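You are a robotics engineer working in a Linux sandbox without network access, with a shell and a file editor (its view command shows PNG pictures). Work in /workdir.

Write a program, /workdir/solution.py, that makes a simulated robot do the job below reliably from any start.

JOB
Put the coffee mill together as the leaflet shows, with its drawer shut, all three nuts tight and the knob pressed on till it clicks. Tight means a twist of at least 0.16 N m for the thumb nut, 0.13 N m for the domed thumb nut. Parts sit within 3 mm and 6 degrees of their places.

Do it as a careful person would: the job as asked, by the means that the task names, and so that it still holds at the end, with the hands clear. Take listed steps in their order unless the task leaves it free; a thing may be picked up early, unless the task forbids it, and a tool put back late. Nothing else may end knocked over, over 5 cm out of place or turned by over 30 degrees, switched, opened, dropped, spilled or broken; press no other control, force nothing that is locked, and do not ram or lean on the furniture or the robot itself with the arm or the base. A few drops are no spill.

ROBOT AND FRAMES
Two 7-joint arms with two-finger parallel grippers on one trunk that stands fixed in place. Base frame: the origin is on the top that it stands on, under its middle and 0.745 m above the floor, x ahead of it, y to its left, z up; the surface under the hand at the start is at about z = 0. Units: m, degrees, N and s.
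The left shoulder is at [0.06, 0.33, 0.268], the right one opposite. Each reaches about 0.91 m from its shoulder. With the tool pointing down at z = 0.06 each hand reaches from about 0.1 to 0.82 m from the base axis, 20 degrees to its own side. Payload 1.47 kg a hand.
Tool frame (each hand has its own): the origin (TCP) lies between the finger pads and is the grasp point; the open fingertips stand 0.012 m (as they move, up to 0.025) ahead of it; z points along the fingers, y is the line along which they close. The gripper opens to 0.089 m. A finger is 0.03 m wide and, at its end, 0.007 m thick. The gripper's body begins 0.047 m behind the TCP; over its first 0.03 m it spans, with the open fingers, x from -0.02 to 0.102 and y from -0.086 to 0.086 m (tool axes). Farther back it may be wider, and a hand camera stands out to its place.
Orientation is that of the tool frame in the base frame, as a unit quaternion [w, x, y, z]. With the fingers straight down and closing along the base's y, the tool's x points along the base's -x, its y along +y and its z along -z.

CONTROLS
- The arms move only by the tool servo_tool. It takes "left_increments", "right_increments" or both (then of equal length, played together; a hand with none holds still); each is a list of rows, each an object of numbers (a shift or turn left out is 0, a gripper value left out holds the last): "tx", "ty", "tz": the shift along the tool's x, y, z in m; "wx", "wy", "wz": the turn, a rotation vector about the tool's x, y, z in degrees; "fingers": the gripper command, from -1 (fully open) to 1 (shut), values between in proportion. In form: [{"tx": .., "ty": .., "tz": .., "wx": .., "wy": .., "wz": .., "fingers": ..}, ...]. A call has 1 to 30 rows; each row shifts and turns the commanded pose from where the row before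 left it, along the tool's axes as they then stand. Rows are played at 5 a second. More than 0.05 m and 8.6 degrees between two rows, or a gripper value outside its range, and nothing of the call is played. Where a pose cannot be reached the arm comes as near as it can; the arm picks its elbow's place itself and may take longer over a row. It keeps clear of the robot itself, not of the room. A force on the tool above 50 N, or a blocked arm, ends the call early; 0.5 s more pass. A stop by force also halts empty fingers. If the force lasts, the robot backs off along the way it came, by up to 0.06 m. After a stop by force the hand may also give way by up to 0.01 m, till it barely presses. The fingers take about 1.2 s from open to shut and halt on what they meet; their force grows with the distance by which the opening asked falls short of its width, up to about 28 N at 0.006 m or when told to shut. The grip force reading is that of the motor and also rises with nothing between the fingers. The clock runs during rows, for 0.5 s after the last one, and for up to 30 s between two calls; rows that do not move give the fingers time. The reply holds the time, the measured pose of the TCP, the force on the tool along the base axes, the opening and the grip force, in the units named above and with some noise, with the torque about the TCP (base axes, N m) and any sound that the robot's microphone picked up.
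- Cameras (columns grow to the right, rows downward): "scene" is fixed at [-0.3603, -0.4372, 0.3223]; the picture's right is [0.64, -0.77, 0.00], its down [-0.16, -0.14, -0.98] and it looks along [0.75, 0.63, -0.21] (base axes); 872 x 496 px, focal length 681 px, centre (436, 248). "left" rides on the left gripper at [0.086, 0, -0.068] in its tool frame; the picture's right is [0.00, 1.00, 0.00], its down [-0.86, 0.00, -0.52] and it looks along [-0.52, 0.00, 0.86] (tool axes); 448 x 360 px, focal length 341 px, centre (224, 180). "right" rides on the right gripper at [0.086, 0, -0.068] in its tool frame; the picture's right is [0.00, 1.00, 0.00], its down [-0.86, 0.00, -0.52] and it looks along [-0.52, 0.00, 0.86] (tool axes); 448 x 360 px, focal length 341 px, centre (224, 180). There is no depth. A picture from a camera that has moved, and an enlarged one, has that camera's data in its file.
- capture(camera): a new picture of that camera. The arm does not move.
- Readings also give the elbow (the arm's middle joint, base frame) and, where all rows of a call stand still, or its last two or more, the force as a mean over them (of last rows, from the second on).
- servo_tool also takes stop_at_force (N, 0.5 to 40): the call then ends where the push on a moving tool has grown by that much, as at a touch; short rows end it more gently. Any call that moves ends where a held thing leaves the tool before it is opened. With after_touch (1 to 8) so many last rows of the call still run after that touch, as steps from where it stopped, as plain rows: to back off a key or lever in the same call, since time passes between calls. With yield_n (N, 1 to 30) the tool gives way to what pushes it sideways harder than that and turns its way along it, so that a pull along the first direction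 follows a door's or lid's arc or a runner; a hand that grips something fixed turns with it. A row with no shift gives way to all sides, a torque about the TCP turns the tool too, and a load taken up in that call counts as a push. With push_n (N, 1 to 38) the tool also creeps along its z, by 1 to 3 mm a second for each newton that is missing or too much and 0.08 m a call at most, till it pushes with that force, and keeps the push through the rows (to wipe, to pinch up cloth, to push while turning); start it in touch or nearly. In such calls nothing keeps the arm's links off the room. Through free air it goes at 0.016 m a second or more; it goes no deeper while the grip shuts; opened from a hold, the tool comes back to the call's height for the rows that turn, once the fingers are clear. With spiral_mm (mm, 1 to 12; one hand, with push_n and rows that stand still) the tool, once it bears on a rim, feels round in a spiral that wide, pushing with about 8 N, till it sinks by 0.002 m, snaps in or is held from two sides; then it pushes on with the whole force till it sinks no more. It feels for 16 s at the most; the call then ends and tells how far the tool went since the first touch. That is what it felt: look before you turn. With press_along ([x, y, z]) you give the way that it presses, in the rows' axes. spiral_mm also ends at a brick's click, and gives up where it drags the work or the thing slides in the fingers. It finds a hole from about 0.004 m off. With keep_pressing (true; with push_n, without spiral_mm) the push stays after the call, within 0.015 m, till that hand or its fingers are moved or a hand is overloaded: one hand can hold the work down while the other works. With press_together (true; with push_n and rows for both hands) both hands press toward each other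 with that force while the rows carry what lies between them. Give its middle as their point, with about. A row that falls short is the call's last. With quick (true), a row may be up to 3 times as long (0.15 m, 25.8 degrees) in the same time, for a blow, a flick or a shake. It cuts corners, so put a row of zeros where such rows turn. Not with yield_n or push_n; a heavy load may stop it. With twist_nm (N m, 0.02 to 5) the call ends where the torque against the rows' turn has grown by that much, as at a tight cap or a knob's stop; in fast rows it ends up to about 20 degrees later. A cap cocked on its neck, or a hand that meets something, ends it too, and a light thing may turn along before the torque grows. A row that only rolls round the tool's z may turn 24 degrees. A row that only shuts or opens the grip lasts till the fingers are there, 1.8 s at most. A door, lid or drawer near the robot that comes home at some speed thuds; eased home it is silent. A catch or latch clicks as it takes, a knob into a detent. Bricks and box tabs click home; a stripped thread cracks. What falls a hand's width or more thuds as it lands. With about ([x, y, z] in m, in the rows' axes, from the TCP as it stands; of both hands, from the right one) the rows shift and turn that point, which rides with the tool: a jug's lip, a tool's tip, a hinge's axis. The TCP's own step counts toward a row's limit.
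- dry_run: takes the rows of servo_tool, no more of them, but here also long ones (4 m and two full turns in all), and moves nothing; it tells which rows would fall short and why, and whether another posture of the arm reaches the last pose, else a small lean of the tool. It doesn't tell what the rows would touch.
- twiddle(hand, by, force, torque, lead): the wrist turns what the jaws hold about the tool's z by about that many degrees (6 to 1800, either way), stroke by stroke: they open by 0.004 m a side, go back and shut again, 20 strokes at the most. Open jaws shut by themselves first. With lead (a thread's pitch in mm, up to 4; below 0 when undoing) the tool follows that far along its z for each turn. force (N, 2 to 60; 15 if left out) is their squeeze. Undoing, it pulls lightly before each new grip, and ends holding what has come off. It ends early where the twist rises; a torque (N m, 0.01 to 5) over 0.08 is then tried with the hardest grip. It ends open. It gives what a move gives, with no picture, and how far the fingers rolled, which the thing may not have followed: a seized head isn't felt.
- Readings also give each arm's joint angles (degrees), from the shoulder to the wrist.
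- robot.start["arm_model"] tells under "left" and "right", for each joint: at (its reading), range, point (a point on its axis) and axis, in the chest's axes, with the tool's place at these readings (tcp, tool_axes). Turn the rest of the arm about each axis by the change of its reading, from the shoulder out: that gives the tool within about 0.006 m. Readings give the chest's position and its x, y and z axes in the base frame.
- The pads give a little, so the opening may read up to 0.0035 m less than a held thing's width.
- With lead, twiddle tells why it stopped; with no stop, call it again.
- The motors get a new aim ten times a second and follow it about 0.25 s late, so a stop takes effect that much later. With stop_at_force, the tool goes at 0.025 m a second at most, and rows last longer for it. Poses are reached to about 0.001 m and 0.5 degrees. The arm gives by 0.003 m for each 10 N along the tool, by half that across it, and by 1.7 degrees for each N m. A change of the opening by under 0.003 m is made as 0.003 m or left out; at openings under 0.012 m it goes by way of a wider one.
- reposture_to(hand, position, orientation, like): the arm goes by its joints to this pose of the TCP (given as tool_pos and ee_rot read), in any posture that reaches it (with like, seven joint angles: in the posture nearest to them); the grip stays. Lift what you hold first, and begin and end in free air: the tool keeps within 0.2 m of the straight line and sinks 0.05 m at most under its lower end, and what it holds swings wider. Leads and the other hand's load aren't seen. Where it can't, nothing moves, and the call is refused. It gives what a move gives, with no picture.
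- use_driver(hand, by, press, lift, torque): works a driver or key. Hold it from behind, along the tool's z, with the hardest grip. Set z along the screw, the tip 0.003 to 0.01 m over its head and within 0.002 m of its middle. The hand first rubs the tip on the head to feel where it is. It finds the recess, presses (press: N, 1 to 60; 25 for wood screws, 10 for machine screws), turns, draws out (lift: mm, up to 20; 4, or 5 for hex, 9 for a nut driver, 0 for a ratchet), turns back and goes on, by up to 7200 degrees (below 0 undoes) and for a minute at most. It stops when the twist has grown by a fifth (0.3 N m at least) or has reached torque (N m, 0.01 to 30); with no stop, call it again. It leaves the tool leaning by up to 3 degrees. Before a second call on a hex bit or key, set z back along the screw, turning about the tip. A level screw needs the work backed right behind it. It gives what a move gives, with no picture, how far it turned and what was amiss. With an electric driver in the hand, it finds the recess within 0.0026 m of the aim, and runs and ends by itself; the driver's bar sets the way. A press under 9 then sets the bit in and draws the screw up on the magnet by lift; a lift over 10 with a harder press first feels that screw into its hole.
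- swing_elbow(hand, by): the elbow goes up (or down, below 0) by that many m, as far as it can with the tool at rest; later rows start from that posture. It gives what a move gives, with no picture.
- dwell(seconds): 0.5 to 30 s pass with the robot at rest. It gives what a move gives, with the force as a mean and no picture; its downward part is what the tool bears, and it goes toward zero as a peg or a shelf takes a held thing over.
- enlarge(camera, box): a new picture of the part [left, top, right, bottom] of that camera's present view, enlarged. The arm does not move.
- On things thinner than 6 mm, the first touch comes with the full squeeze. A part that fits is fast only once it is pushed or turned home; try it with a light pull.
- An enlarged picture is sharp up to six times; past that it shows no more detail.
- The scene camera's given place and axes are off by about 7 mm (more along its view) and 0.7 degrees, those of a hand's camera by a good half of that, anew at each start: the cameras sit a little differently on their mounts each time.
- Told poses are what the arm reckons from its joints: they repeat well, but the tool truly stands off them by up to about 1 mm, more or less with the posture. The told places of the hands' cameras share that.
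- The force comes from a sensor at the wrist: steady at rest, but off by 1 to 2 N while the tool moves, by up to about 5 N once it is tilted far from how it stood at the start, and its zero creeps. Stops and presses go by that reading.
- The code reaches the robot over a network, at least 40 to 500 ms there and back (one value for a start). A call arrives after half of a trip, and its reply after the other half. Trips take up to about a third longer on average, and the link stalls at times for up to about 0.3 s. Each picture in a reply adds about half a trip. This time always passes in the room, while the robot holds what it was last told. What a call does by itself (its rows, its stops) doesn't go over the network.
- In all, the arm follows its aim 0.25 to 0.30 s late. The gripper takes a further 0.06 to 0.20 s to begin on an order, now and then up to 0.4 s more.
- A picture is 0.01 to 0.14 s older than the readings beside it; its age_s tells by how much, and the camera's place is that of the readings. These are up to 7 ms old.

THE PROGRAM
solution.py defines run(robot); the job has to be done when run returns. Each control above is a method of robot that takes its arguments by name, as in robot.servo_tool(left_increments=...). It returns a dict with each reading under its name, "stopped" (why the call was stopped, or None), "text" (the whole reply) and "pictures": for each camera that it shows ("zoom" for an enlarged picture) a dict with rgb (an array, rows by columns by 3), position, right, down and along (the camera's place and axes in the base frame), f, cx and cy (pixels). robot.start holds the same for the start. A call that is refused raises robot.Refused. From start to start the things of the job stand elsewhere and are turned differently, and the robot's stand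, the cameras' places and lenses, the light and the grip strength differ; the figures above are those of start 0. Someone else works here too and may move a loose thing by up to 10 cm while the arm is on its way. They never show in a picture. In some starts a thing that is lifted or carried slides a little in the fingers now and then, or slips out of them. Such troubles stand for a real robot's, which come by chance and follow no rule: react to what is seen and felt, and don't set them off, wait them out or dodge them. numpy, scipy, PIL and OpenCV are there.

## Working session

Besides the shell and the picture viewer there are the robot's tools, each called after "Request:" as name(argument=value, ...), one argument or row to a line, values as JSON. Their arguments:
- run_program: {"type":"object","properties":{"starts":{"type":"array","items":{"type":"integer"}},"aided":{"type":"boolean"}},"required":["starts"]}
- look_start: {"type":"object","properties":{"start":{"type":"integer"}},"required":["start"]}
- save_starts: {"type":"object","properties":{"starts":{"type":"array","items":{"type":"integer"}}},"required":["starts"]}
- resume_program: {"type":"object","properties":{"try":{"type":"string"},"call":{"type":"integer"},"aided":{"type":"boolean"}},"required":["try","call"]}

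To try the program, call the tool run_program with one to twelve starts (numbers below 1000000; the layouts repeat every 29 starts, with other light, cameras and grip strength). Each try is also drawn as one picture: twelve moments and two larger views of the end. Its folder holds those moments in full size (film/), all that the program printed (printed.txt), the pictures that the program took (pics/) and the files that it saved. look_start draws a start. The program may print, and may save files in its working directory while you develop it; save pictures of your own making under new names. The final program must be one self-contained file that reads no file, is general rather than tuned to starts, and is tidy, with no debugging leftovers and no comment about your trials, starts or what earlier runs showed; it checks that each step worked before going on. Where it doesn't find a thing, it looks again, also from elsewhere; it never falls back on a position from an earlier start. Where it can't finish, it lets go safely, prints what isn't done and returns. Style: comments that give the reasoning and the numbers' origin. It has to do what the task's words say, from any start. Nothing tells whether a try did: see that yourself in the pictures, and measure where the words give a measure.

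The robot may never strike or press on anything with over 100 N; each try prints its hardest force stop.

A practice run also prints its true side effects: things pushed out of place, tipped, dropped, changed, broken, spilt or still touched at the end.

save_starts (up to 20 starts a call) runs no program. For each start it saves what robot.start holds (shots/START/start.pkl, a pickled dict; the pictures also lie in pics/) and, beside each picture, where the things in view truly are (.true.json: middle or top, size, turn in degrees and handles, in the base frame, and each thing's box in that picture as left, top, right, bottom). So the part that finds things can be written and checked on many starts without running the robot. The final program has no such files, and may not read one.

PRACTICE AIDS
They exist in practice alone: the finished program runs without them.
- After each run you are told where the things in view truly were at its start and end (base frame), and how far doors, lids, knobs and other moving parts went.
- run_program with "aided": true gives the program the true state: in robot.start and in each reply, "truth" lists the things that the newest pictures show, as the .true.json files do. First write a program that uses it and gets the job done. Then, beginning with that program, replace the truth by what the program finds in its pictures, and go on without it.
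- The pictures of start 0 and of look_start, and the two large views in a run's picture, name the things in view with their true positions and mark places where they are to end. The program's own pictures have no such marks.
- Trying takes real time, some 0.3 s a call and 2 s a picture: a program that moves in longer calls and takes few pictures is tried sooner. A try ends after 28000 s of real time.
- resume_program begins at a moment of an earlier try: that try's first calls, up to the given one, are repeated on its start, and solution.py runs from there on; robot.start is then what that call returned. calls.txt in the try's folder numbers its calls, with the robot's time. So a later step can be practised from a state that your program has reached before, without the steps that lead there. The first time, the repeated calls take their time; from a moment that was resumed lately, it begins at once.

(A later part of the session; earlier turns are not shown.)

```bash
cd /workdir && sed -n 300,600p src/g_work.py
```

```text
            scene.move_mill(pose)
        return sure > 0.45

    def find_case_again(self):
        self.look_for(self.scene.case, apply(self.scene.case.pose, CASE_TOP * Z))
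        raise Setback("the case has moved")

    def look_at_mill(self, hand, focus, radius):
        """Measures the case from where the empty hand is, and gives enlarged pictures of the focus."""
        shots = [(focus, radius), (apply(self.scene.case.pose, CASE_TOP * Z), 110)]
        close, wide = self.look_sideways(hand, shots)
        if not self.measure_case(wide) and not self.measure_case(self.look_closer(*shots[1], [])):
            self.find_case_again()
        return close

    # ---- picking up ----

    def pick(self, part, plan):
        hand, shape, part.pose = plan.hand, part.shape, plan.start
        trace("plan", part.name, plan.hand.name, round(plan.cost, 1), "tilt", round(angle((part.pose @ plan.grip)[:3, 2], -Z)), "grip", plan.grip[:3, 3], plan.spread)
        part.failures.append((hand, part.pose @ plan.grip))
        self.park(self.other(hand))
        self.travel(hand, part.pose @ plan.grip @ shift(z=-STAND_OFF))
        hand.open_to(plan.width + plan.spread)
        pictures, = self.look_sideways(hand, [(part.middle, shape.radius + 8)])
        # A round part may have rolled a little, which is farther than fitting alone would follow it.
        shifts = lattice(2.5, (-15, 15), (-15, 15), (0, 0))
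        rolled = shift(shifts[scan(shape, part.pose, shifts, pictures, 2.0, self.scene.blockers(part)).argmax()])
        sure, pose = max((self.measure(part, pictures, None, start) for start in (part.pose, rolled @ part.pose)), key=lambda f: f[0])
        trace("before pick", round(sure, 2), apply(pose, shape.middle) - part.middle, round(tilt_of(pose), 1), show=(pictures, [(shape, pose)]))
        tool = pose @ plan.grip
        far, turned = apart(tool, part.pose @ plan.grip)
        part.pose = pose
        if sure < 0.45 or far > 6 or turned > 10:
            part.failures.pop()
            part.pose = self.scene.rested(shape, pose)
            if sure < 0.45:
                part.lose()
            raise Setback(f"the {part.name} isn't where it was")
        hand.move(tool @ shift(z=-STAND_OFF), step=15.0)
        blocked = hand.feel(tool, 6.0, 5.0)
        if not blocked or apart(hand.pose, tool)[0] < 2:
            hand.align(hand.pose @ shift(z=-0.7) if blocked else tool)
            hand.open_to(0)
            hand.wait(0.2)
        trace("gripped", blocked, hand.opening, plan.width, hand.read("wrist_force"))
        # The pads give by up to 3.5 mm.
        if not max(plan.width - 4.5, 0.4) < hand.opening < plan.width + 2.5:
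            hand.open_to(plan.width + plan.spread)
            hand.move(hand.pose @ shift(z=-STAND_OFF), step=15.0)
            raise Setback(f"the grip on the {part.name} failed")
        # The shutting fingers draw the part to their middle.
        hand.hold = shift(y=-(inv(hand.pose) @ tool)[1, 3]) @ inv(hand.pose) @ pose
        hand.part, hand.gripped, hand.doubt = part, hand.opening, False
        hand.last_seen = self.see_in_hand(hand, hand.hold, slack=(2, 1, 2, 3, 6, 3))
        part.failures.pop()
        hand.move(shift(z=20) @ hand.pose, step=8.0)

    def see_in_hand(self, hand, near, slack=(2, 0.2, 2, 0.5, 6, 1)):
        """The belief in the held part's pose as the hand's camera shows it, and that pose in the tool frame.

        Between flat pads a part mostly slides in their plane, and swings round the line across them.
        """
        shape = hand.part.shape
        picture = hand.look(apply(hand.pose @ near, shape.middle), shape.radius + 10)
        tool = picture.tool
        picture.blockers = fingers(tool, hand.opening) + self.scene.blockers(hand.part)
        pose = fit(shape, tool @ near, [picture], (2.5, 1.5, 1, 0.6, 0.4, 0.3), slack, (), tool[:3, :3])
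        sure = agreement(shape, pose, [picture])
        trace("in hand", round(sure, 2), apply(inv(tool) @ pose, shape.middle) - apply(near, shape.middle), rotvec(inv(tool) @ pose @ inv(near)), show=([picture], [(shape, pose)]))
        return sure, inv(tool) @ pose

    def has_slid(self, hand):
        """Whether the held part looks otherwise than before.  One picture places it to about 0.7 mm and 1.5 degrees."""
        sure_before, before = hand.last_seen
        sure, seen = self.see_in_hand(hand, before)
        centre = shift(hand.part.shape.middle)
        far, turned = apart(seen @ centre, before @ centre)
        return sure < 0.85 * sure_before or far > 1.5 or turned > 3.5

    def watch(self, hand, shots):
        """Measures with the other hand's camera how the part is held, and gives that camera's pictures of the shots.

        What is left of that camera's error is then the same for the part and for its seat.
        """
        part, shape, tool = hand.part, hand.part.shape, hand.pose
        blockers = self.scene.blockers(part)
        series = self.look_twice(self.other(hand), [(part.middle, shape.radius + 25), *shots], blockers + hand.solids(), True)
        self.park(self.other(hand))
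        for picture in sum(series, []):
            picture.blockers += hand.solids()
        pads, found = apply(tool, (tip_ahead(hand.opening) - 8) * Z), []
        shifts = lattice(2, (-30, 30), (0, 0), (-10, 30)) @ tool[:3, :3].T
        for swung, rolled in itertools.product(range(-40, 41, 8), (0, -8, 8) if shape.period else (0,)):
            pose = spun(part.pose, pads, tool[:3, :3] @ (0, swung, rolled))
            merit = scan(shape, pose, shifts, series[0], 1.8, blockers)
            found.append((merit.max(), shift(shifts[merit.argmax()]) @ pose))
        starts = [part.pose] + [pose for _, pose in sorted(found, key=lambda f: -f[0])[:4]]
        sure, pose = max((self.measure(part, series[0], (3, 3, 3, 6, 6, 6), start) for start in starts), key=lambda f: f[0])
        trace("watched", round(sure, 2), (apply(pose, shape.middle) - part.middle) @ tool[:3, :3], rotvec(inv(tool) @ pose @ inv(part.pose) @ tool), show=(series[0], [(shape, pose)]))
        if sure < 0.45:
            raise Setback(f"the {part.name} wasn't made out in the fingers")
        part.pose, hand.hold = pose, inv(tool) @ pose
        hand.last_seen = self.see_in_hand(hand, hand.hold, slack=(2, 1, 2, 3, 6, 3))
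        return series[1:]

    # ---- putting down ----

    def hover(self, hand, seat, index):
        """Brings the held part over its seat, and measures both.

        It comes in so high that a part which has slid down in the fingers still clears the mill.
        """
        def go(step):
            self.travel(hand, seat.pose(index, step) @ inv(hand.hold))

        scene, part, planned = self.scene, hand.part, hand.hold
        go(seat.way[0])
        if seat.base not in scene.mill:
            return
        shots = [(seat.pose(index)[:3, 3], part.shape.radius + 12), (apply(scene.case.pose, CASE_TOP * Z), 110)]
        hand.doubt = hand.doubt or self.has_slid(hand)
        if not hand.doubt:
            go(seat.way[1])
            close, wide = self.look_sideways(hand, shots)
            hand.doubt = not self.measure_case(wide, part)  # a large part may hide the case
        if hand.doubt:
            close, wide = self.watch(hand, shots)
            if not self.measure_case(wide, part):
                self.find_case_again()
        self.measure_seat(seat, close, part)
        far, turned = apart(*(hold @ shift(part.shape.middle) for hold in (hand.hold, planned)))
        if (far > 2.5 or turned > 4) and not self.planner(part).plan(seat, indices=[index]):
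            raise Setback(f"the {part.name} has slid too far in the fingers")
        go(seat.way[1])

    def measure_seat(self, seat, pictures, part):
        """What is beside the base rests on it, which settles its height; from one side, height and depth look alike."""
        moved = np.zeros(3)
        for thing in (seat.base, *seat.beside):
            slack = (1, 1, 1 if thing is seat.base else 0.05, 0.01, 0.01, 2 if thing.shape in (CRANK, BRIDGE) else 0.01)
            blockers = self.scene.blockers(thing, part)
            pose = fit(thing.shape, shift(moved) @ thing.pose, pictures, (2.5, 1.5, 1, 0.6, 0.4), slack, blockers)
            moved = (pose - thing.pose)[:3, 3]
            trace("base", thing.name, round(agreement(thing.shape, pose, pictures, blockers), 2), moved, rotvec(pose @ inv(thing.pose))[2], (inv(self.scene.case.pose) @ pose)[:3, 3], show=(pictures, [(thing.shape, pose)]))
            if thing is self.scene.case:
                self.scene.move_mill(pose)
            thing.pose = pose

    def lower(self, hand, seat, index):
        """Lowers the held part on to its seat by feel.  If it stops on the rim, it is tried round about."""
        def tool(step):
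            return aside @ seat.pose(index, step) @ inv(hand.hold)

        def short():
            return (hand.pose - tool(np.eye(4)))[2, 3]

        def give_up(why):
            hand.doubt = True
            hand.move(raised(hand.pose, tool(seat.way[-2])[2, 3]), 8.0)
            raise Setback(f"the {part.name} {why}")

        part, aside, on_mill = hand.part, np.eye(4), seat.base in self.scene.mill
        hand.align(tool(seat.way[-2]))
        met = hand.feel(tool(seat.way[-1]), 4.0, 5.0)
        if on_mill and not hand.doubt and self.has_slid(hand):
            give_up("has slid in the fingers")
        if not met:
            hand.align(tool(seat.way[-1]))
            if on_mill:
                hand.last_seen = self.see_in_hand(hand, hand.last_seen[1])
            met = hand.feel(tool(shift(z=-seat.beyond)), 4.0, 3.0)
        trace("fed", met, (hand.pose - tool(np.eye(4)))[:3, 3])
        if not on_mill:
            return
        if not part.shape.period and 0.6 * seat.rim < short() < seat.rim - 1.2:
            # It is caught in a chamfer.  Twisting turns the friction aside, so that the slope can guide it in.
            twists = 2.5 * np.cumsum([0] + [1] * 4 + [-1] * 8 + [1] * 4)
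            way = [shift(z=-0.25 * i) @ spun(hand.pose, part.middle, by * Z) for i, by in enumerate(twists)]
            hand.servo(rows_along(way) + [{}, {}], stop_at_force=8.0)
            trace("twisted", (hand.pose - tool(np.eye(4)))[:3, 3], hand.read("wrist_force"))
        for by, round_by in feeling_round(part.shape, hand.doubt):
            if short() < 0.6 * seat.rim:
                break
            hand.move(shift(z=2.5) @ hand.pose)
            if self.has_slid(hand):
                break
            aside = shift(by) @ spun(np.eye(4), apply(seat.pose(index), part.shape.middle), round_by * Z)
            hand.align(tool(shift(z=short())))
            hand.feel(tool(shift(z=-seat.beyond)), 4.0, 2.0)
            trace("felt round", by, round_by, (hand.pose - tool(np.eye(4)))[:3, 3], hand.read("wrist_force"))
        if short() > 0.6 * seat.rim:
            part.failures.append((hand, tool(None)))
            give_up("doesn't go on")
        # It is in.  What is left is to level it, or to get it past a tight spot.
        if apart(hand.pose, tool(None))[1] > 4 or short() > 2:
            hand.feel(shift(z=-1) @ tool(None), 6.0, 1.0)
            trace("home", (hand.pose - tool(None))[:3, 3], apart(hand.pose, tool(None))[1], hand.read("wrist_force"))

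    def let_go(self, hand):
        part, tool = hand.part, hand.pose
        _, spread = room_to_grip(tool, hand.gripped, [], self.scene.solids(part))
        hand.part = None
        hand.open_to(hand.gripped + (spread or 7))
        hand.move(tool @ shift(z=-STAND_OFF), step=12.0)

    def planner(self, part, pose=None):
        return Planner(self.scene, self.hands, part, part.pose if pose is None else pose)

    def rests(self, part, keep_off):
        """Ways to set the part down, each as its cost, a seat on the table, and the poses that the part settles in.

        Leaning fingers reach the table before a small part does.  Then it is let go 15 degrees askew, short
        of the 21 at which a nut on its rim tips over, or else from a little above, where it may bounce.
        """
        def at(spot, pose, drop=0.0):
            return shift(spot + (drop - lowest(shape, pose)) * Z - apply(pose, shape.middle) * [1, 1, 0]) @ pose

        def suits(place):
            if not on_map(free, apply(place, shape.skin[:200])).all():
                return False
            # To stand the part up, a hand has to come leaning halfway over from its top.
            leaning = shift(place[:3, 3]) @ turn(Z, heading(place[:, 2])) @ turn(Y, 45)
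            strains = (hand.strain(leaning @ turn(Z, spin) @ DOWN) for hand in self.hands for spin in (0, 180))
            return abs(tilt_of(place) - 90) > 45 or min(strains) < 1.6

        shape, table, tilt = part.shape, Thing("table", None, np.eye(4)), tilt_of(part.pose)
        spots_free, free = self.scene.free_spots(part, keep_off)
        choices = [(spots_free, [np.eye(4)] * (shape is not SPINDLE), 0.0),
                   (spots_free, [turn(axis, 90) for axis in ((Y, -Y, X, -X) if shape.period else (Y,))], 5.0 * (tilt < 45))]
        if tilt > 135:
            # What is upside down is best turned over from a board.
            elsewhere = [spot for spot in spots_free if norm((spot - part.middle)[:2]) > 50]
            choices.append(([spot for spot in elsewhere if spot[2] > 0] or elsewhere, [turn(Y, 180)], 0.0))
        manners = [(0.0, 0.0, [0])] + [(1.0, 0.0, [-15, 15]), (2.5, 6.0, [0])] * (shape in (NUT, DOME, WHEEL, RING))
        for where, attitudes, loss in choices:
            ways = itertools.product(where, any_way_round(np.eye(4)), attitudes)
            ways = [(spot, spin, pose) for spot, spin, pose in ways if suits(at(spot, spin @ pose))]
            for risk, drop, skews in manners:
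                places = [at(spot, spin @ turn(Y, skew) @ pose, drop) for spot, spin, pose in ways for skew in skews]
                seat = Seat(table, places, [(0, 0, 35), (0, 0, 6)], beyond=0.0 if drop else 4.0)
                yield loss + risk, seat, [at(spot, spin @ pose) for spot, spin, pose in ways for _ in skews]

    def resting_plan(self, planner, keep_off, most=COSTLIEST, goal=None):
        """The best seat on the table with its plan.  If the part is to go on to a goal, that has to be possible too.

        Failing that, it will do if the part then lies much nearer to upright, or is easier to turn over.
        """
        part, best, second_best = planner.part, (None, None), (None, None)
        for extra, seat, settled in self.rests(part, keep_off):
            fresh = list(range(len(settled)))
            for _ in range(16 if part.shape.period else 6):
                plan = planner.plan(seat, most - extra, fresh)
                if not plan:
                    break
                pose = settled[plan.index]
                fresh = [i for i in fresh if np.any(np.greater(apart(settled[i], pose), (45, 35)))]
                onward = self.planner(part, pose).plan(goal, most) if goal else plan
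                if onward:
                    best, most = (seat, plan), max(plan.cost + extra, onward.cost) - 0.7
                elif not second_best[0] and not tilt_of(part.pose) - 40 < tilt_of(pose) < 135:
                    second_best = seat, plan
                if most < 4:
                    return best
        return best if best[0] or most < COSTLIEST else second_best

    def look_again(self, part):
        """A part that is set down may roll or tip, so it is looked for anew where it was let go."""
        scene, shape, middle = self.scene, part.shape, part.middle
        spot = apply(part.pose, anchor(shape))[:2]
        part.lose()
        pictures, blockers = self.look_closer(middle, shape.radius + 22), scene.blockers()
        sure, pose = recognise(shape, spot, pictures, (0, 20 if shape.period else 180), blockers)
        trace("set down", part.name, round(sure, 2), apply(pose, shape.middle) - middle, round(tilt_of(pose)), show=(pictures, [(shape, pose)]))
        if sure > scene.SURE:
            part.pose = scene.rested(shape, pose)
```

```bash
cd /workdir && cp -r src tmp/src_ctx14a && for f in src/*.py; do awk -v f=$f 'length($0)>120 && $0 !~ /trace\(/ {print f":"NR": "$0}' $f; done; cat tmp/ed1.py
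```

```text
src/b_parts.py:53: WHEEL = Shape(lathe((6.4, 0), (16.4, 0), (16.4, 11.8), (6.4, 11.8), (5.5, 10.9), (5.5, 0.9), stuff="grey"), cell=0.4, period=0)
src/d_hand.py:209:             reply = self.call("reposture_to", hand=self.name, position=(goal[:3, 3] / 1000).tolist(), like=angles.tolist(),
src/d_hand.py:223:         return "fall short" not in self.robot.dry_run(**{f"{self.name}_increments": rows_along([self.pose, goal])})["text"]
src/e_find.py:270:         above = min([points[:, 2].min()] + [board.shape.exact(apply(inv(board.pose), points)).min() for board in self.boards])
src/e_find.py:356:         big = [solid for solid in self.solids(part) if solid[0].radius > 90 and solid[0] not in (BOARD, WALL)] + keep_off
src/e_find.py:360:         cost = np.where(room > min(part.shape.radius + 5, 40), np.maximum(part.shape.radius + 40 - room, 0) / 10, np.inf)
src/f_grip.py:194:         return [Site(shift(z=length / 2) @ turn(Y, -90) @ turn(Z, spin), length, 4, 0.5, on_ends=True) for spin in (90, -90)]
src/f_grip.py:204:         *(Thing("half lid", LID, sites=[Site(at, 13.8, 9) for at in any_way_round(shift(26.7, 0, 20.5))]) for _ in range(2)),
src/g_work.py:31:                 if all(map(free, between(end, pose, 18))) and (hand.reaches(pose) if end is start else hand.fits(pose, [])):
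src/g_work.py:328:         sure, pose = max((self.measure(part, pictures, None, start) for start in (part.pose, rolled @ part.pose)), key=lambda f: f[0])
src/g_work.py:387:         series = self.look_twice(self.other(hand), [(part.middle, shape.radius + 25), *shots], blockers + hand.solids(), True)
src/g_work.py:398:         sure, pose = max((self.measure(part, series[0], (3, 3, 3, 6, 6, 6), start) for start in starts), key=lambda f: f[0])
src/g_work.py:529:                    (spots_free, [turn(axis, 90) for axis in ((Y, -Y, X, -X) if shape.period else (Y,))], 5.0 * (tilt < 45))]
src/h_job.py:16:         self.finishes = {DRAWER: self.shut_drawer, NUT: self.tighten_nuts, DOME: self.tighten_dome, KNOB: self.press_knob}
src/h_job.py:53:             return lowered(case, [place for y in posts for place in any_way_round(shift(0, y, 130))], 38, 10, 6, rest=6.0)
src/h_job.py:157:             loose = [(norm(o.middle - part.middle) - o.shape.radius - part.shape.radius, i, o) for i, o in enumerate(self.loose(part))]
src/h_job.py:188:                     crowded = np.mean([gap(point[None] + 50 * Z, [(s, shift(z=50) @ p) for s, p in solids]) < 12 for point in ring])
src/h_job.py:202:             for lean, aside, spin, height in itertools.product((0, -20, 20), (0, -20, 20, -40, 40), range(0, 360, 90), (0.3, 0.9)):
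src/h_job.py:246:         poses = [fit(SQUARE, spindle.pose @ turn(Z, spin), pictures, (2, 1.2, 0.8, 0.5, 0.3, 0.2), (2, 2, 2, 0.1, 0.1, 20), blockers)
src/h_job.py:248:         sure, pose = max(((agreement(SQUARE, pose, pictures, blockers, 0.2), pose) for pose in poses), key=lambda f: f[0])
src/h_job.py:264:             hand, (above, tool, _) = self.begin([[t @ shift(z=-30), t, t @ turn(Z, -by)] for t in tools], 20, [self.spindle])
src/h_job.py:328:         grip = shift(nut.pose[:3, 3]) @ site.pose @ shift(z=site.band / 2 + (1.0 if nut.shape is NUT else -1.5) - tip_ahead(site.width))
src/h_job.py:329:         return [[tool @ shift(z=-STAND_OFF), tool, tool @ turn(Z, 120), tool, tool @ turn(Z, -120)] for tool in any_way_round(grip)]
src/h_job.py:422:                 tools = [self.crank_at(to) @ shift(CRANK_ARM, 0, 7) @ turn(Z, bearing) @ turn(Y, lean) @ turn(Z, spin) @ DOWN
src/h_job.py:423:                          @ shift(z=depth - tip_ahead(opening)) for bearing in bearings for lean in (55, 66, 78) for spin in (0, 180)]
src/h_job.py:455:         hand, (_, end) = self.begin([[tool @ shift(z=-15), tool @ shift(z=4)] for tool in any_way_round(top)], 0, [knob])
import re
def sub(f,a,b,n=1):
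    s=open(f).read(); assert s.count(a)>=1,(f,a); open(f,'w').write(s.replace(a,b,n))
def between(f,a,b,new):
    s=open(f).read(); i=s.index(a); j=s.index(b,i) if b else len(s); open(f,'w').write(s[:i]+new+s[j:])
```

```bash
cd /workdir && cat src/f_grip.py; cat dev/dv.py
```

```text
# ---------------------------------------------------------------------------------------------
# Choosing a grip that suits both where a part lies and where it is to go.
# ---------------------------------------------------------------------------------------------
class Site:
    """Where pads can bear on a part: along a line `band` long, on two sides `width` apart.

    The pose lies midway, with y across the pads and z along the line, down through the part.
    """

    def __init__(self, at, width, band, cost=0.0, on_ends=False):
        """Pads on the ends of a round part cover its hole, so they only serve to move it about the table."""
        self.pose, self.width, self.band, self.cost, self.on_ends = at @ DOWN, width, band, cost, on_ends
        self.leans = (-30, 0, 30) if on_ends else range(-165, 181, 15)

    def grips(self, lean):
        """Tool poses in the part's frame, with their costs.  Deep and central grips hold best."""
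        line = np.linspace(-0.5, 0.5, 21) * self.band
        across, along = line * np.sin(np.radians(lean)), line * np.cos(np.radians(lean))
        corners = itertools.product((-13, 13), (2, 3.5))  # for leaning fingers, on what is as low as 10 mm
        for x, depth in (*itertools.product((0, -6, 6, -10, 10), (2, 3.5, 5, 6.5, 8.5, 11, 15, 20)), *corners):
            covered = self.band * np.mean((np.abs(x - across) < 14) & (depth - along > PAD_END))
            if covered > min(4.0, 0.55 * self.band):
                cost = 2 * max(0.0, 1 - covered / min(self.band, 16)) + 0.5 * (x / 10) ** 2 + (3 / depth) ** 2
                yield self.cost + cost, self.pose @ turn(Y, lean) @ shift(-x, 0, depth - tip_ahead(self.width))


class Seat:
    """Where a part is to go: poses on a base that are all as good, and the way in as shifts from them."""

    def __init__(self, base, places, way, rim=0.0, rest=0.0, beyond=4.0, lean=np.eye(4), beside=()):
        """`rest` is how far above its place the part comes to rest, if it must then be screwed or pressed.

        The hand feels for that up to `beyond` lower.  A part that misses its hole stops `rim` higher.
        On the way, the part is turned by `lean`.  `beside` are other things that the places depend on.
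        """
        self.base, self.places, self.way = base, places, [shift(step) for step in np.array(way, float)]
        self.rim, self.rest, self.beyond, self.lean, self.beside = rim, rest, beyond, lean, beside

    def pose(self, index, step=None):
        """The part's pose at that step of the way, or at its end."""
        end = shift(z=self.rest) @ self.places[index]
        return self.base.pose @ (end if step is None else step @ end @ self.lean)

    def sweep(self, index, points, step):
        """Where points (in the part's frame) pass on the way in."""
        way = [self.pose(index, at) for at in (*self.way, None)]
        return np.vstack([apply(p, points) for a, b in zip(way, way[1:]) for p in between(a, b, step)])


def any_way_round(pose):
    return [pose @ turn(Z, spin) for spin in range(0, 360, 15)]


Plan = collections.namedtuple("Plan", "cost hand start grip width spread index")
COSTLIEST = 16.0  # a plan that is easy in every way costs under 1, and each awkward thing adds some 2 to 4
STAND_OFF = 45.0  # the hand comes in along its fingers from that far back


def feeling_round(shape, widely):
    """The shifts and turns with which a part that bears on a rim is tried.

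    With play and chamfers, each try covers about 1 mm round it.  A long part is also turned by as much at its ends.
    """
    for radius, bearings in ((1.2, (0, 180, 90, 270)), (2.2, (45, 225, 135, 315, 0, 180, 90, 270)))[:1 + widely]:
        for bearing in bearings:
            yield radius * turn(Z, bearing)[:3, 0], 0.0
        for sign in (1, -1) if shape.period else ():
            yield np.zeros(3), sign * np.degrees(radius / shape.radius)


def tightness(least):
    """The cost of passing that near to something.  Things are located to about 0.5 mm."""
    return np.inf if least < 1.0 else (max(0.0, 4.5 - least) / 2.5) ** 2


def room_to_grip(tool, width, own, solids):
    """The cost, and how much wider than the part the fingers should be as they come or go."""
    cost = tightness(gap(apply(tool, hull(round(width + 2))), solids, 5))
    if cost == np.inf:
        return np.inf, 0
    choices = []
    for spread, penalty in ((14, 0.0), (8, 0.4)):
        points = hull(round(min(width + spread, FULL_OPEN)))
        sweep = np.vstack([apply(tool @ shift(z=-back), points) for back in (0, 6, 14, 26, STAND_OFF)])
        choices.append((max(cost, tightness(gap(sweep, solids + own, 5))) + penalty, spread))
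        if choices[-1][0] <= cost + 0.4:
            break
    return min(choices)


class Choice:
    """The poses of a part in which one grip could be taken, or let go, the cheapest first.

    Room is costly to work out.  So it is left out at first, then bounded, and then worked out for one pose at a time.
    """

    def __init__(self, strains, bounds, judge):
        self.strains, self.bounds, self.judge = strains, bounds, judge
        self.ranking = [(min(strains.values(), default=np.inf), None, None)]  # cost, index and spread

    def refine(self):
        _, index, _ = self.ranking.pop(0)
        if index is None:
            indices = list(self.strains)
            costs = [self.strains[i] + tightness(least) for i, least in zip(indices, self.bounds(indices))]
            self.ranking = sorted(zip(costs, indices, itertools.repeat(None))) + [(np.inf, np.inf, None)]
        elif index in self.strains:
            room, spread = self.judge(index)
            bisect.insort(self.ranking, (self.strains.get(index, np.inf) + room, index, spread))


class Planner:
    """Finds the best way to take a part and bring it to a seat without letting go."""

    def __init__(self, scene, hands, part, pose):
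        self.scene, self.part, self.solids = scene, part, scene.solids(part)
        # With its y level, a round part that lies offers a grip in which both fingers are equally high.
        self.starts = [pose] if part.shape.period else any_way_round(pose @ turn(Z, heading(pose[2, :2])))
        self.offers = []  # each with a hand, a grip that stands for several like ones, and those with their choices
        for hand in hands:
            if hand.part is part and pose is part.pose:
                held = Choice({0: 0.0}, lambda _: [np.inf], lambda _: (0.0, 0))
                self.offers = [(hand, inv(hand.hold), False, [(0.0, inv(hand.hold), hand.gripped, held)])]
                return
            for site in part.sites:
                for lean in site.leans:
                    rough = site.pose @ turn(Y, lean) @ shift(z=-15)
                    if strains := self.strains(hand, rough, dict(enumerate(self.starts))):
                        grips = [(cost, grip, site.width, self.choice(hand, grip, site.width, self.starts, strains))
                                 for cost, grip in site.grips(lean)]
                        self.offers.append((hand, rough, site.on_ends, grips))

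    def strains(self, hand, grip, poses):
        """How awkward the grip is at each of the poses that it can reach."""
        return {i: strain for i, pose in poses.items() if (strain := self.part.awkwardness(hand, pose @ grip)) < np.inf}

    def choice(self, hand, grip, width, poses, strains, seat=None):
        shape, points = self.part.shape, hull(round(width + 2))

        def bounds(indices):
            if not indices or not seat and shape.distance(apply(grip, points)).min() < 0.2:
                return []
            return gap_bounds([poses[i] @ grip for i in indices], sketch(round(width + 2)), self.solids)

        def judge(index):
            tool = poses[index] @ grip
            # A part that is held already can be let go, however near it has slid to the fingers.
            own = [] if hand.part is self.part and len(self.offers) == 1 else [(shape, poses[index])]
            room, spread = room_to_grip(tool, width, own, self.solids)
            if seat and room < np.inf:
                room = max(room, tightness(gap(seat.sweep(index, apply(grip, points), 12), self.solids, 5)))
            back = tool @ shift(z=-STAND_OFF)
            way = [seat.pose(index, seat.way[i]) @ grip for i in (0, -2)] if seat else [raised(back, CRUISING)]
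            if room < np.inf and not all(hand.fits(pose, self.solids) for pose in (tool, back, *way)):
                del strains[index]  # the like grips share this table, and would fail as well
            return room, spread

        return Choice(strains, bounds, judge)

    def plan(self, seat, most=COSTLIEST, indices=None):
        """The best plan, if one costs under `most`, for any of the seat's places or for those listed."""
        scene, part, queue = self.scene, self.part, []
        loose, places = scene.blockers(part, *scene.mill), [seat.pose(i) for i in range(len(seat.places))]
        free = {i: places[i] for i in (range(len(places)) if indices is None else indices)
                if seat.base not in scene.mill or gap(seat.sweep(i, part.shape.skin[:700], 8) + 4 * Z, loose) > 2}
        for hand, rough, on_ends, grips in self.offers:
            grips = [grip for grip in grips if grip[0] + grip[3].ranking[0][0] < most]
            strains = self.strains(hand, rough, free) if grips and not (on_ends and seat.base in scene.mill) else {}
            for cost, grip, width, picking in grips * bool(strains):
                placing = self.choice(hand, grip, width, places, strains, seat)
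                queue.append((0.0, len(queue), cost, hand, grip, width, picking, placing))
        while queue and queue[0][0] < most:
            _, *offer = heapq.heappop(queue)
            _, cost, hand, grip, width, picking, placing = offer
            (taking, start, spread), (leaving, index, judged) = picking.ranking[0], placing.ranking[0]
            total = cost + taking + leaving
            if total < most and (not queue or total <= queue[0][0]):
                if spread is not None and judged is not None:
                    return Plan(total, hand, self.starts[start], grip, width, spread, index)
                (picking if spread is None else placing).refine()
            heapq.heappush(queue, (total, *offer))
        return None


def kit():
    """The parts in the leaflet's order, each with the places where it can be gripped."""
    def across(at, width, band, cost=0.0):
        return [Site(at @ turn(Z, spin), width, band, cost) for spin in (0, 180)]

    def round_by(radius, low, high, cost=0.0):
        return [Site(shift(z=(low + high) / 2), 2 * radius, high - low, cost)]

    def by_ends(length):
        return [Site(shift(z=length / 2) @ turn(Y, -90) @ turn(Z, spin), length, 4, 0.5, on_ends=True) for spin in (90, -90)]

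    return [
        Thing("drawer", DRAWER, sites=[site for x in (20, 30, 45) for site in across(shift(x, 0, 24), 56, 18)]),
        Thing("spindle", SPINDLE, sites=round_by(4.9, 66, 88) + round_by(4.9, 46, 68, 0.3)),
        Thing("burr ring", RING, sites=round_by(23, 17, 27)),
        # The hopper is wider than the fingers open.  Flat pads on its curved wall stay 5.6 mm apart.
        Thing("hopper", HOPPER, sites=across(shift(0, 43, 38), 5.6, 8) + round_by(27, 0, 13, 1.0)),
        Thing("bridge bar", BRIDGE, sites=across(shift(z=3.9) @ turn(Z, 90), 22, 7.8)),
        *(Thing("thumb nut", NUT, sites=round_by(11.6, 4, 14) + by_ends(14)) for _ in range(2)),
        *(Thing("half lid", LID, sites=[Site(at, 13.8, 9) for at in any_way_round(shift(26.7, 0, 20.5))]) for _ in range(2)),
        Thing("notched wheel", WHEEL, sites=round_by(16.6, 0, 11.8) + by_ends(11.8)),
        Thing("crank", CRANK, sites=across(shift(29, 0, 7.4), 11.6, 7) + across(shift(55, 0, 7.4), 11.6, 7, 1.0)
              + across(shift(z=5.5), 22, 11, 1.5)),
        Thing("domed nut", DOME, sites=round_by(10.6, 0, 12) + by_ends(20.8)),
        Thing("knob", KNOB, sites=round_by(13.4, 15, 28) + by_ends(36))]
"""dev helpers: loads src pieces into one namespace"""
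import glob,pickle,sys,json,time,os
_ns=globals()
for _f in sorted(glob.glob('/workdir/src/*.py')):
    exec(compile(open(_f).read(),_f,'exec'),_ns)
sys.path.insert(0,'/workdir/tmp')
from m2 import tile
np.set_printoptions(precision=2,suppress=True,linewidth=170)
def toolpose(s,h):
    q=s[h+'_ee_rot']; T=shift(np.array(s[h+'_tool_pos'])*1000); T[:3,:3]=Rotation.from_quat([*q[1:],q[0]]).as_matrix(); return T
def overlay(pic,items,k=2,flip=True,most=900,gain=1.0,crop=None):
    im=cv2.resize(np.clip(pic.rgb[:,:,::-1]*gain,0,255).astype(np.uint8),None,fx=k,fy=k,interpolation=cv2.INTER_CUBIC)
    for sh,po in items:
        _,px,_=outline(sh,po,pic,most)
        for u,v in px: 
            a,b=int(round((u+.5)*k-.5)),int(round((v+.5)*k-.5))
            im[b,a]=(0,255,0)
            if k>1.4: im[b,a-1]=(0,255,0)
    if crop is not None:
        c=pic.project(crop[0])*k; r=int(crop[1]*pic.scale(crop[0])*k)
        im=cv2.resize(cv2.getRectSubPix(im,(2*r,2*r),(float(c[0]),float(c[1]))),(crop[2],crop[2]),interpolation=cv2.INTER_AREA)
    return im[::-1,::-1].copy() if flip else im
def show(ims,n,f='/workdir/tmp/m.png'): cv2.imwrite(f,tile(list(ims),n))
def label(im,t):
    for i,l in enumerate(str(t).split('\n')): cv2.putText(im,l,(3,13+14*i),0,.42,(0,255,255),1)
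    return im
from scipy.spatial import cKDTree
def shapefit(make,P,groups,free=None,reaches=(3,2,1.2,.8,.6,.5,.4),mounts=None,slack=(10,10,10,20,20,20),cell=.5,most=700,verbose=True,psig=3):
    """groups: list of [pose, pictures, (slack)]; mounts: dict key->4x4 to be refined (pictures have .key)"""
    P=dict(P); free=list(P) if free is None else free; keys=list(mounts or {})
    ng=len(groups); n=len(free)+6*ng+6*len(keys)
    firsts=[g[0].copy() for g in groups]
    for reach in reaches:
        S=Shape(*make(P),cell=cell)
        L0=np.concatenate([p.lines() for p in make(P)])
        cnt=np.ceil(norm(L0[:,1]-L0[:,0],axis=1)/(2.5*cell)).astype(int); sh=np.concatenate([(np.arange(k)+.5)/k for k in cnt])[:,None]
        def dense(L): L=np.repeat(L,cnt,0); return L[:,0]+sh*(L[:,1]-L[:,0])
        D0=dense(L0); tree=cKDTree(D0); dD=[]
        for k in free:
            L1=np.concatenate([p.lines() for p in make({**P,k:P[k]+.001})]); dD.append((dense(L1)-D0)/.001)
        R,O,W=[],[],[]
        prior=np.zeros(n); pull=np.zeros(n); prior[:len(free)]=1/psig**2
        for gi,g in enumerate(groups):
            pose,pics=g[:2]; mid=apply(pose,S.middle); o=len(free)+6*gi
            prior[o:o+6]=1/np.array(g[2] if len(g)>2 else slack,float)**2
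            pull[o:o+6]=prior[o:o+6]*np.r_[apply(firsts[gi],S.middle)-mid,rotvec(firsts[gi]@inv(pose))]
            for p in pics:
                x,d,off,c=match(S,pose,p,reach,most)
                if not len(x): continue
                r=np.zeros((len(x),n)); idx=tree.query(apply(inv(pose),x))[1]
                for j in range(len(free)): r[:,j]=((dD[j][idx]@pose[:3,:3].T)*d).sum(1)
                r[:,o:o+6]=motion_rows(x,d,mid)
                if keys:
                    m=len(free)+6*ng+6*keys.index(p.key); A=p.pose[:3,:3]
                    r[:,m:m+6]=-motion_rows((x-p.eye)@A,d@A,np.zeros(3))
                R.append(r);O.append(off);W.append(c)
        prior[len(free)+6*ng:]=np.tile([1/25]*3+[1]*3,len(keys))
        R,O,W=map(np.concatenate,(R,O,W))
        st=solve(R,O,W/(2*reach)**2,np.diag(prior),pull,.4*reach)
        for j,k in enumerate(free): P[k]+=st[j]
        for gi,g in enumerate(groups):
            s=st[len(free)+6*gi:][:6]; g[0]=shift(s[:3])@spun(g[0],apply(g[0],S.middle),s[3:])
        for ki,k in enumerate(keys):
            s=st[len(free)+6*ng+6*ki:][:6]; mounts[k]=mounts[k]@shift(s[:3])@turn(s[3:])
        if keys:
            for g in groups:
                for p in g[1]: p.set_mount(mounts[p.key])
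    if verbose:
        print({k:round(float(v),2) for k,v in P.items()}); e=np.abs(O-R@st)
        print('median resid',np.median(e[W>.5]).round(3),'clear',W.mean().round(2))
        for g in groups: print(' pose',g[0][:3,3],rotvec(g[0]))
        for k in keys: print(' mount',k,mounts[k][:3,3],rotvec(mounts[k]))
    return P,Shape(*make(P),cell=cell)

def load(run,mounts=None):
    L=pickle.load(open(f'/workdir/runs/{run}/log.pkl','rb')); out=[]
    for e in L:
        t=dict(rgb=cv2.imdecode(e['rgb'],1),f=e['f'],cx=e['centre'][0]+.5,cy=e['centre'][1]+.5,position=e['told'][:3,3]/1000,right=e['told'][:3,0],down=e['told'][:3,1],along=e['told'][:3,2])
        p=Picture(t,e['tool'],(mounts or {}).get(e['hand'],np.eye(4)),fingers(e['tool'],e['opening'])); p.name,p.key,p.opening,p.c=e['name'],e['hand'],e['opening'],e.get('c'); out.append(p)
    return out
def truth(s):
    T={}
    for f in glob.glob(f'/workdir/shots/{s%29}/pics/*.true.json'):
        for t in json.load(open(f))['things']: T[t['name'],tuple(t['centre'])]=t
    return list(T.values())
RUNS=sorted(d.split('/')[-2] for d in glob.glob('/workdir/runs/009*/log.pkl')+glob.glob('/workdir/runs/010*/log.pkl'))
NAMES={'grounds drawer':DRAWER,'burr spindle':SPINDLE,'burr ring':RING,'copper hopper':HOPPER,'bridge bar':BRIDGE,'half lid':LID,'notched wheel':WHEEL,'mill crank':CRANK,'thumb nut':NUT,'crank knob':KNOB,'domed thumb nut':DOME}
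def tilt(T): return angle(T[:3,2],Z)
_T={'n':0,'robot':None}
def trace(*a,show=None):
    rb=_T['robot']; tag=''
    if show is not None and rb is not None:
        _T['n']+=1; tag=f"[v{_T['n']}]"
        ims=[overlay(p,show[1],1,most=350) for p in show[0]]; cv2.imwrite(f"v{_T['n']}.jpg",tile(ims,len(ims)))
    print(f"#{rb.n}" if rb else '',*[round(float(x),2) if isinstance(x,(float,np.floating)) else np.round(x,1) if isinstance(x,np.ndarray) else x for x in a],tag,flush=True)
class Abort(BaseException): pass
def print(*a,**k):
    import builtins
    builtins.print(*a,**{**k,'flush':True})
    if a and isinstance(a[0],str) and a[0].startswith(('Trying again','Looking again')) and _T['robot'] is not None:
        _T['setbacks']=_T.get('setbacks',0)+1; _T['row']=_T.get('row',0)+1
        if _T['setbacks']>_T.get('most',14) or _T['row']>_T.get('inrow',5): raise Abort('setbacks')
class Counted:
    def __init__(s,robot,n=0): s._r=robot; s.n=n; s.start=robot.start; s.Refused=robot.Refused; _T['robot']=s; s.last=s.truth=None
    def __getattr__(s,k):
        f=getattr(s._r,k)
        def g(**kw):
            if time.time()-_T['t0']>_T.get('limit',4500): raise Abort('real time')
            s.n+=1; a={x:(f'{len(y)} rows' if x.endswith('increments') else y) for x,y in kw.items()}
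            try: s.last=r=f(**kw)
            except s.Refused as e:
                open('log.txt','a').write(f'#{s.n} {k} {a} REFUSED {e}\n'); raise
            if r.get('truth'): s.truth={i:x for i,x in enumerate(r['truth'])}
            t=r.get('text',''); t=t[:t.find('truth')] if 'truth' in t else t
            open('log.txt','a').write(f'#{s.n} {k} {a} stopped={r.get("stopped")} | '+t.replace('\n',' | ')+'\n'); return r
        return g
def save(b,name):
    sc=b.scene; kind=lambda t:[k for k in('BOARD','HOLDER','BATTENS') if _ns[k] is t.shape][0]
    st=dict(done=[p.done for p in sc.parts],arm_model=_T['robot'].start['arm_model'],wide={k:_T['robot'].start['pictures'][k] for k in('left','right')},parts=[(p.pose,p.due) for p in sc.parts],case=sc.case.pose,leaflet=sc.leaflet.pose,boards=[(kind(t),t.pose) for t in sc.boards],bare=sc.bare,
      hands=[{k:(sc.parts.index(v) if k=='part' and v else v) for k,v in vars(h).items() if k not in('robot','readings','joints')} for h in b.hands],readings={k:v for k,v in b.hands[0].readings.items() if k!='pictures'})
    b.hands[0].servo([{}]); n=_T['robot'].n
    pickle.dump(st,open(f'state_{name}.pkl','wb')); print(f'=== saved {name} at call {n}  t={b.hands[0].readings["t"]} cpu={time.process_time():.0f}',flush=True)
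def restore(robot,path,cls,start):
    st=pickle.load(open(path,'rb')); s0=pickle.load(open(f'/workdir/shots/{start%29}/start.pkl','rb'))
    robot.start={**s0,**st['readings'],**{k:v for k,v in robot.start.items() if k!='pictures' and v is not None}}; robot.start['pictures']=st.get('wide') or s0['pictures']
    if 'arm_model' in st: robot.start['arm_model']=st['arm_model']
    b=cls(robot); sc=b.scene
    for p,d in zip(sc.parts,st.get('done',())): p.done=d
    for p,(T,f) in zip(sc.parts,st['parts']): p.pose,p.due=T,(None if f is False else f)
    sc.case.pose,sc.leaflet.pose,sc.bare=st['case'],st['leaflet'],st['bare']; sc.boards=[Thing(k,_ns[k],T) for k,T in st['boards']]
    sc.find_heaps()
    for h,d in zip(b.hands,st['hands']):
        vars(h).update(d); h.part=sc.parts[d['part']] if d['part'] is not None else None
    return b
def report(b):
    for p in b.scene.parts: print(p.name,'MISSING' if p.pose is None else (p.middle.round().tolist(),round(tilt_of(p.pose))),end='; ')
    print([ (t.pose[:2,3].round().tolist(),t.shape is HOLDER) for t in b.scene.boards[1::2]],None if b.scene.leaflet.pose is None else b.scene.leaflet.pose[:2,3])
def runpic(f,mount=np.eye(4),opening=FULL_OPEN,wood=None):
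    j=json.load(open(f[:-4]+'.json')); j['rgb']=cv2.imread(f)[:,:,::-1].copy()
    p=Picture(j,None,mount,(),wood); p.tool=p.told@inv(CAMERA); p.blockers=fingers(p.tool,opening); p.file=f; return p
def runsurvey(run,state='found'):
    st=pickle.load(open(f'/workdir/runs/{run}/state_{state}.pkl','rb')); P=[]
    for h in st['hands']:
        P+=[runpic(f,h['mount'],wood=h['wood']) for f in sorted(glob.glob(f'/workdir/runs/{run}/pics/*_{h["name"]}.png'))[1:9]]
    return P,st
def logpics(run):
    """pictures of a run with call number, hand and opening, matched to log.txt"""
    d=glob.glob(f'/workdir/runs/{run}*')[0]; import re
    files=[f for f in sorted(glob.glob(d+'/pics/*.png'),key=lambda f:int(os.path.basename(f).split('_')[0])) if not os.path.basename(f).startswith('000')]
    ev=[]; op={'left':FULL_OPEN,'right':FULL_OPEN}
    for l in open(d+'/log.txt'):
        for h in op:
            m=re.search(h+r'_gripper_width: ([-0-9.]+)',l)
            if m: op[h]=float(np.clip(1000*float(m.group(1)),0,FULL_OPEN))
        m=re.match(r"#(\d+) (capture|enlarge) \{'camera': '(\w+)'",l)
        if m and 'REFUSED' not in l: ev.append((int(m.group(1)),m.group(3),op.get(m.group(3))))
    return {n:(f,h,o) for (n,h,o),f in zip(ev,files[-len(ev):])}
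def getpics(run,calls,st):
    L=logpics(run); H={h['name']:h for h in st['hands']}; out=[]
    for n in calls:
        if n in L:
            f,h,o=L[n]; p=runpic(f,H[h]['mount'],o,H[h]['wood']); p.key=h; p.n=n; p.f0=p.f; out.append(p)
    return out

def truth_of(name):
    rb=_T['robot']; out=[]
    for t in (getattr(rb,'truth',None) or {}).values():
        if name.split()[-1] in t['name'] or 'case' in t['name']: out.append((t['name'].split()[-1],[round(1000*x) for x in t['centre']],t.get('yaw',t.get('turn'))))
    return out

class Skipped(Thing):
    done=property(lambda s:True,lambda s,v:None)
def checkpoint(b,part):
    if _T['robot'] is None: return
    import resource
    if part is None:
        report(b)
        for p in b.scene.parts:
            if p.name in _T.get('skip',()): p.__class__=Skipped
    if part is None or part.done:
        _T['row']=0
        save(b,'found' if part is None else f's{b.scene.parts.index(part)}'); print('real',round(time.time()-_T.setdefault('t0',time.time())),'MB',resource.getrusage(0).ru_maxrss//1024,flush=True)
        if _T.get('until','')==(part.name if part else 'found'): raise Abort('as planned')
_T['t0']=time.time()
```

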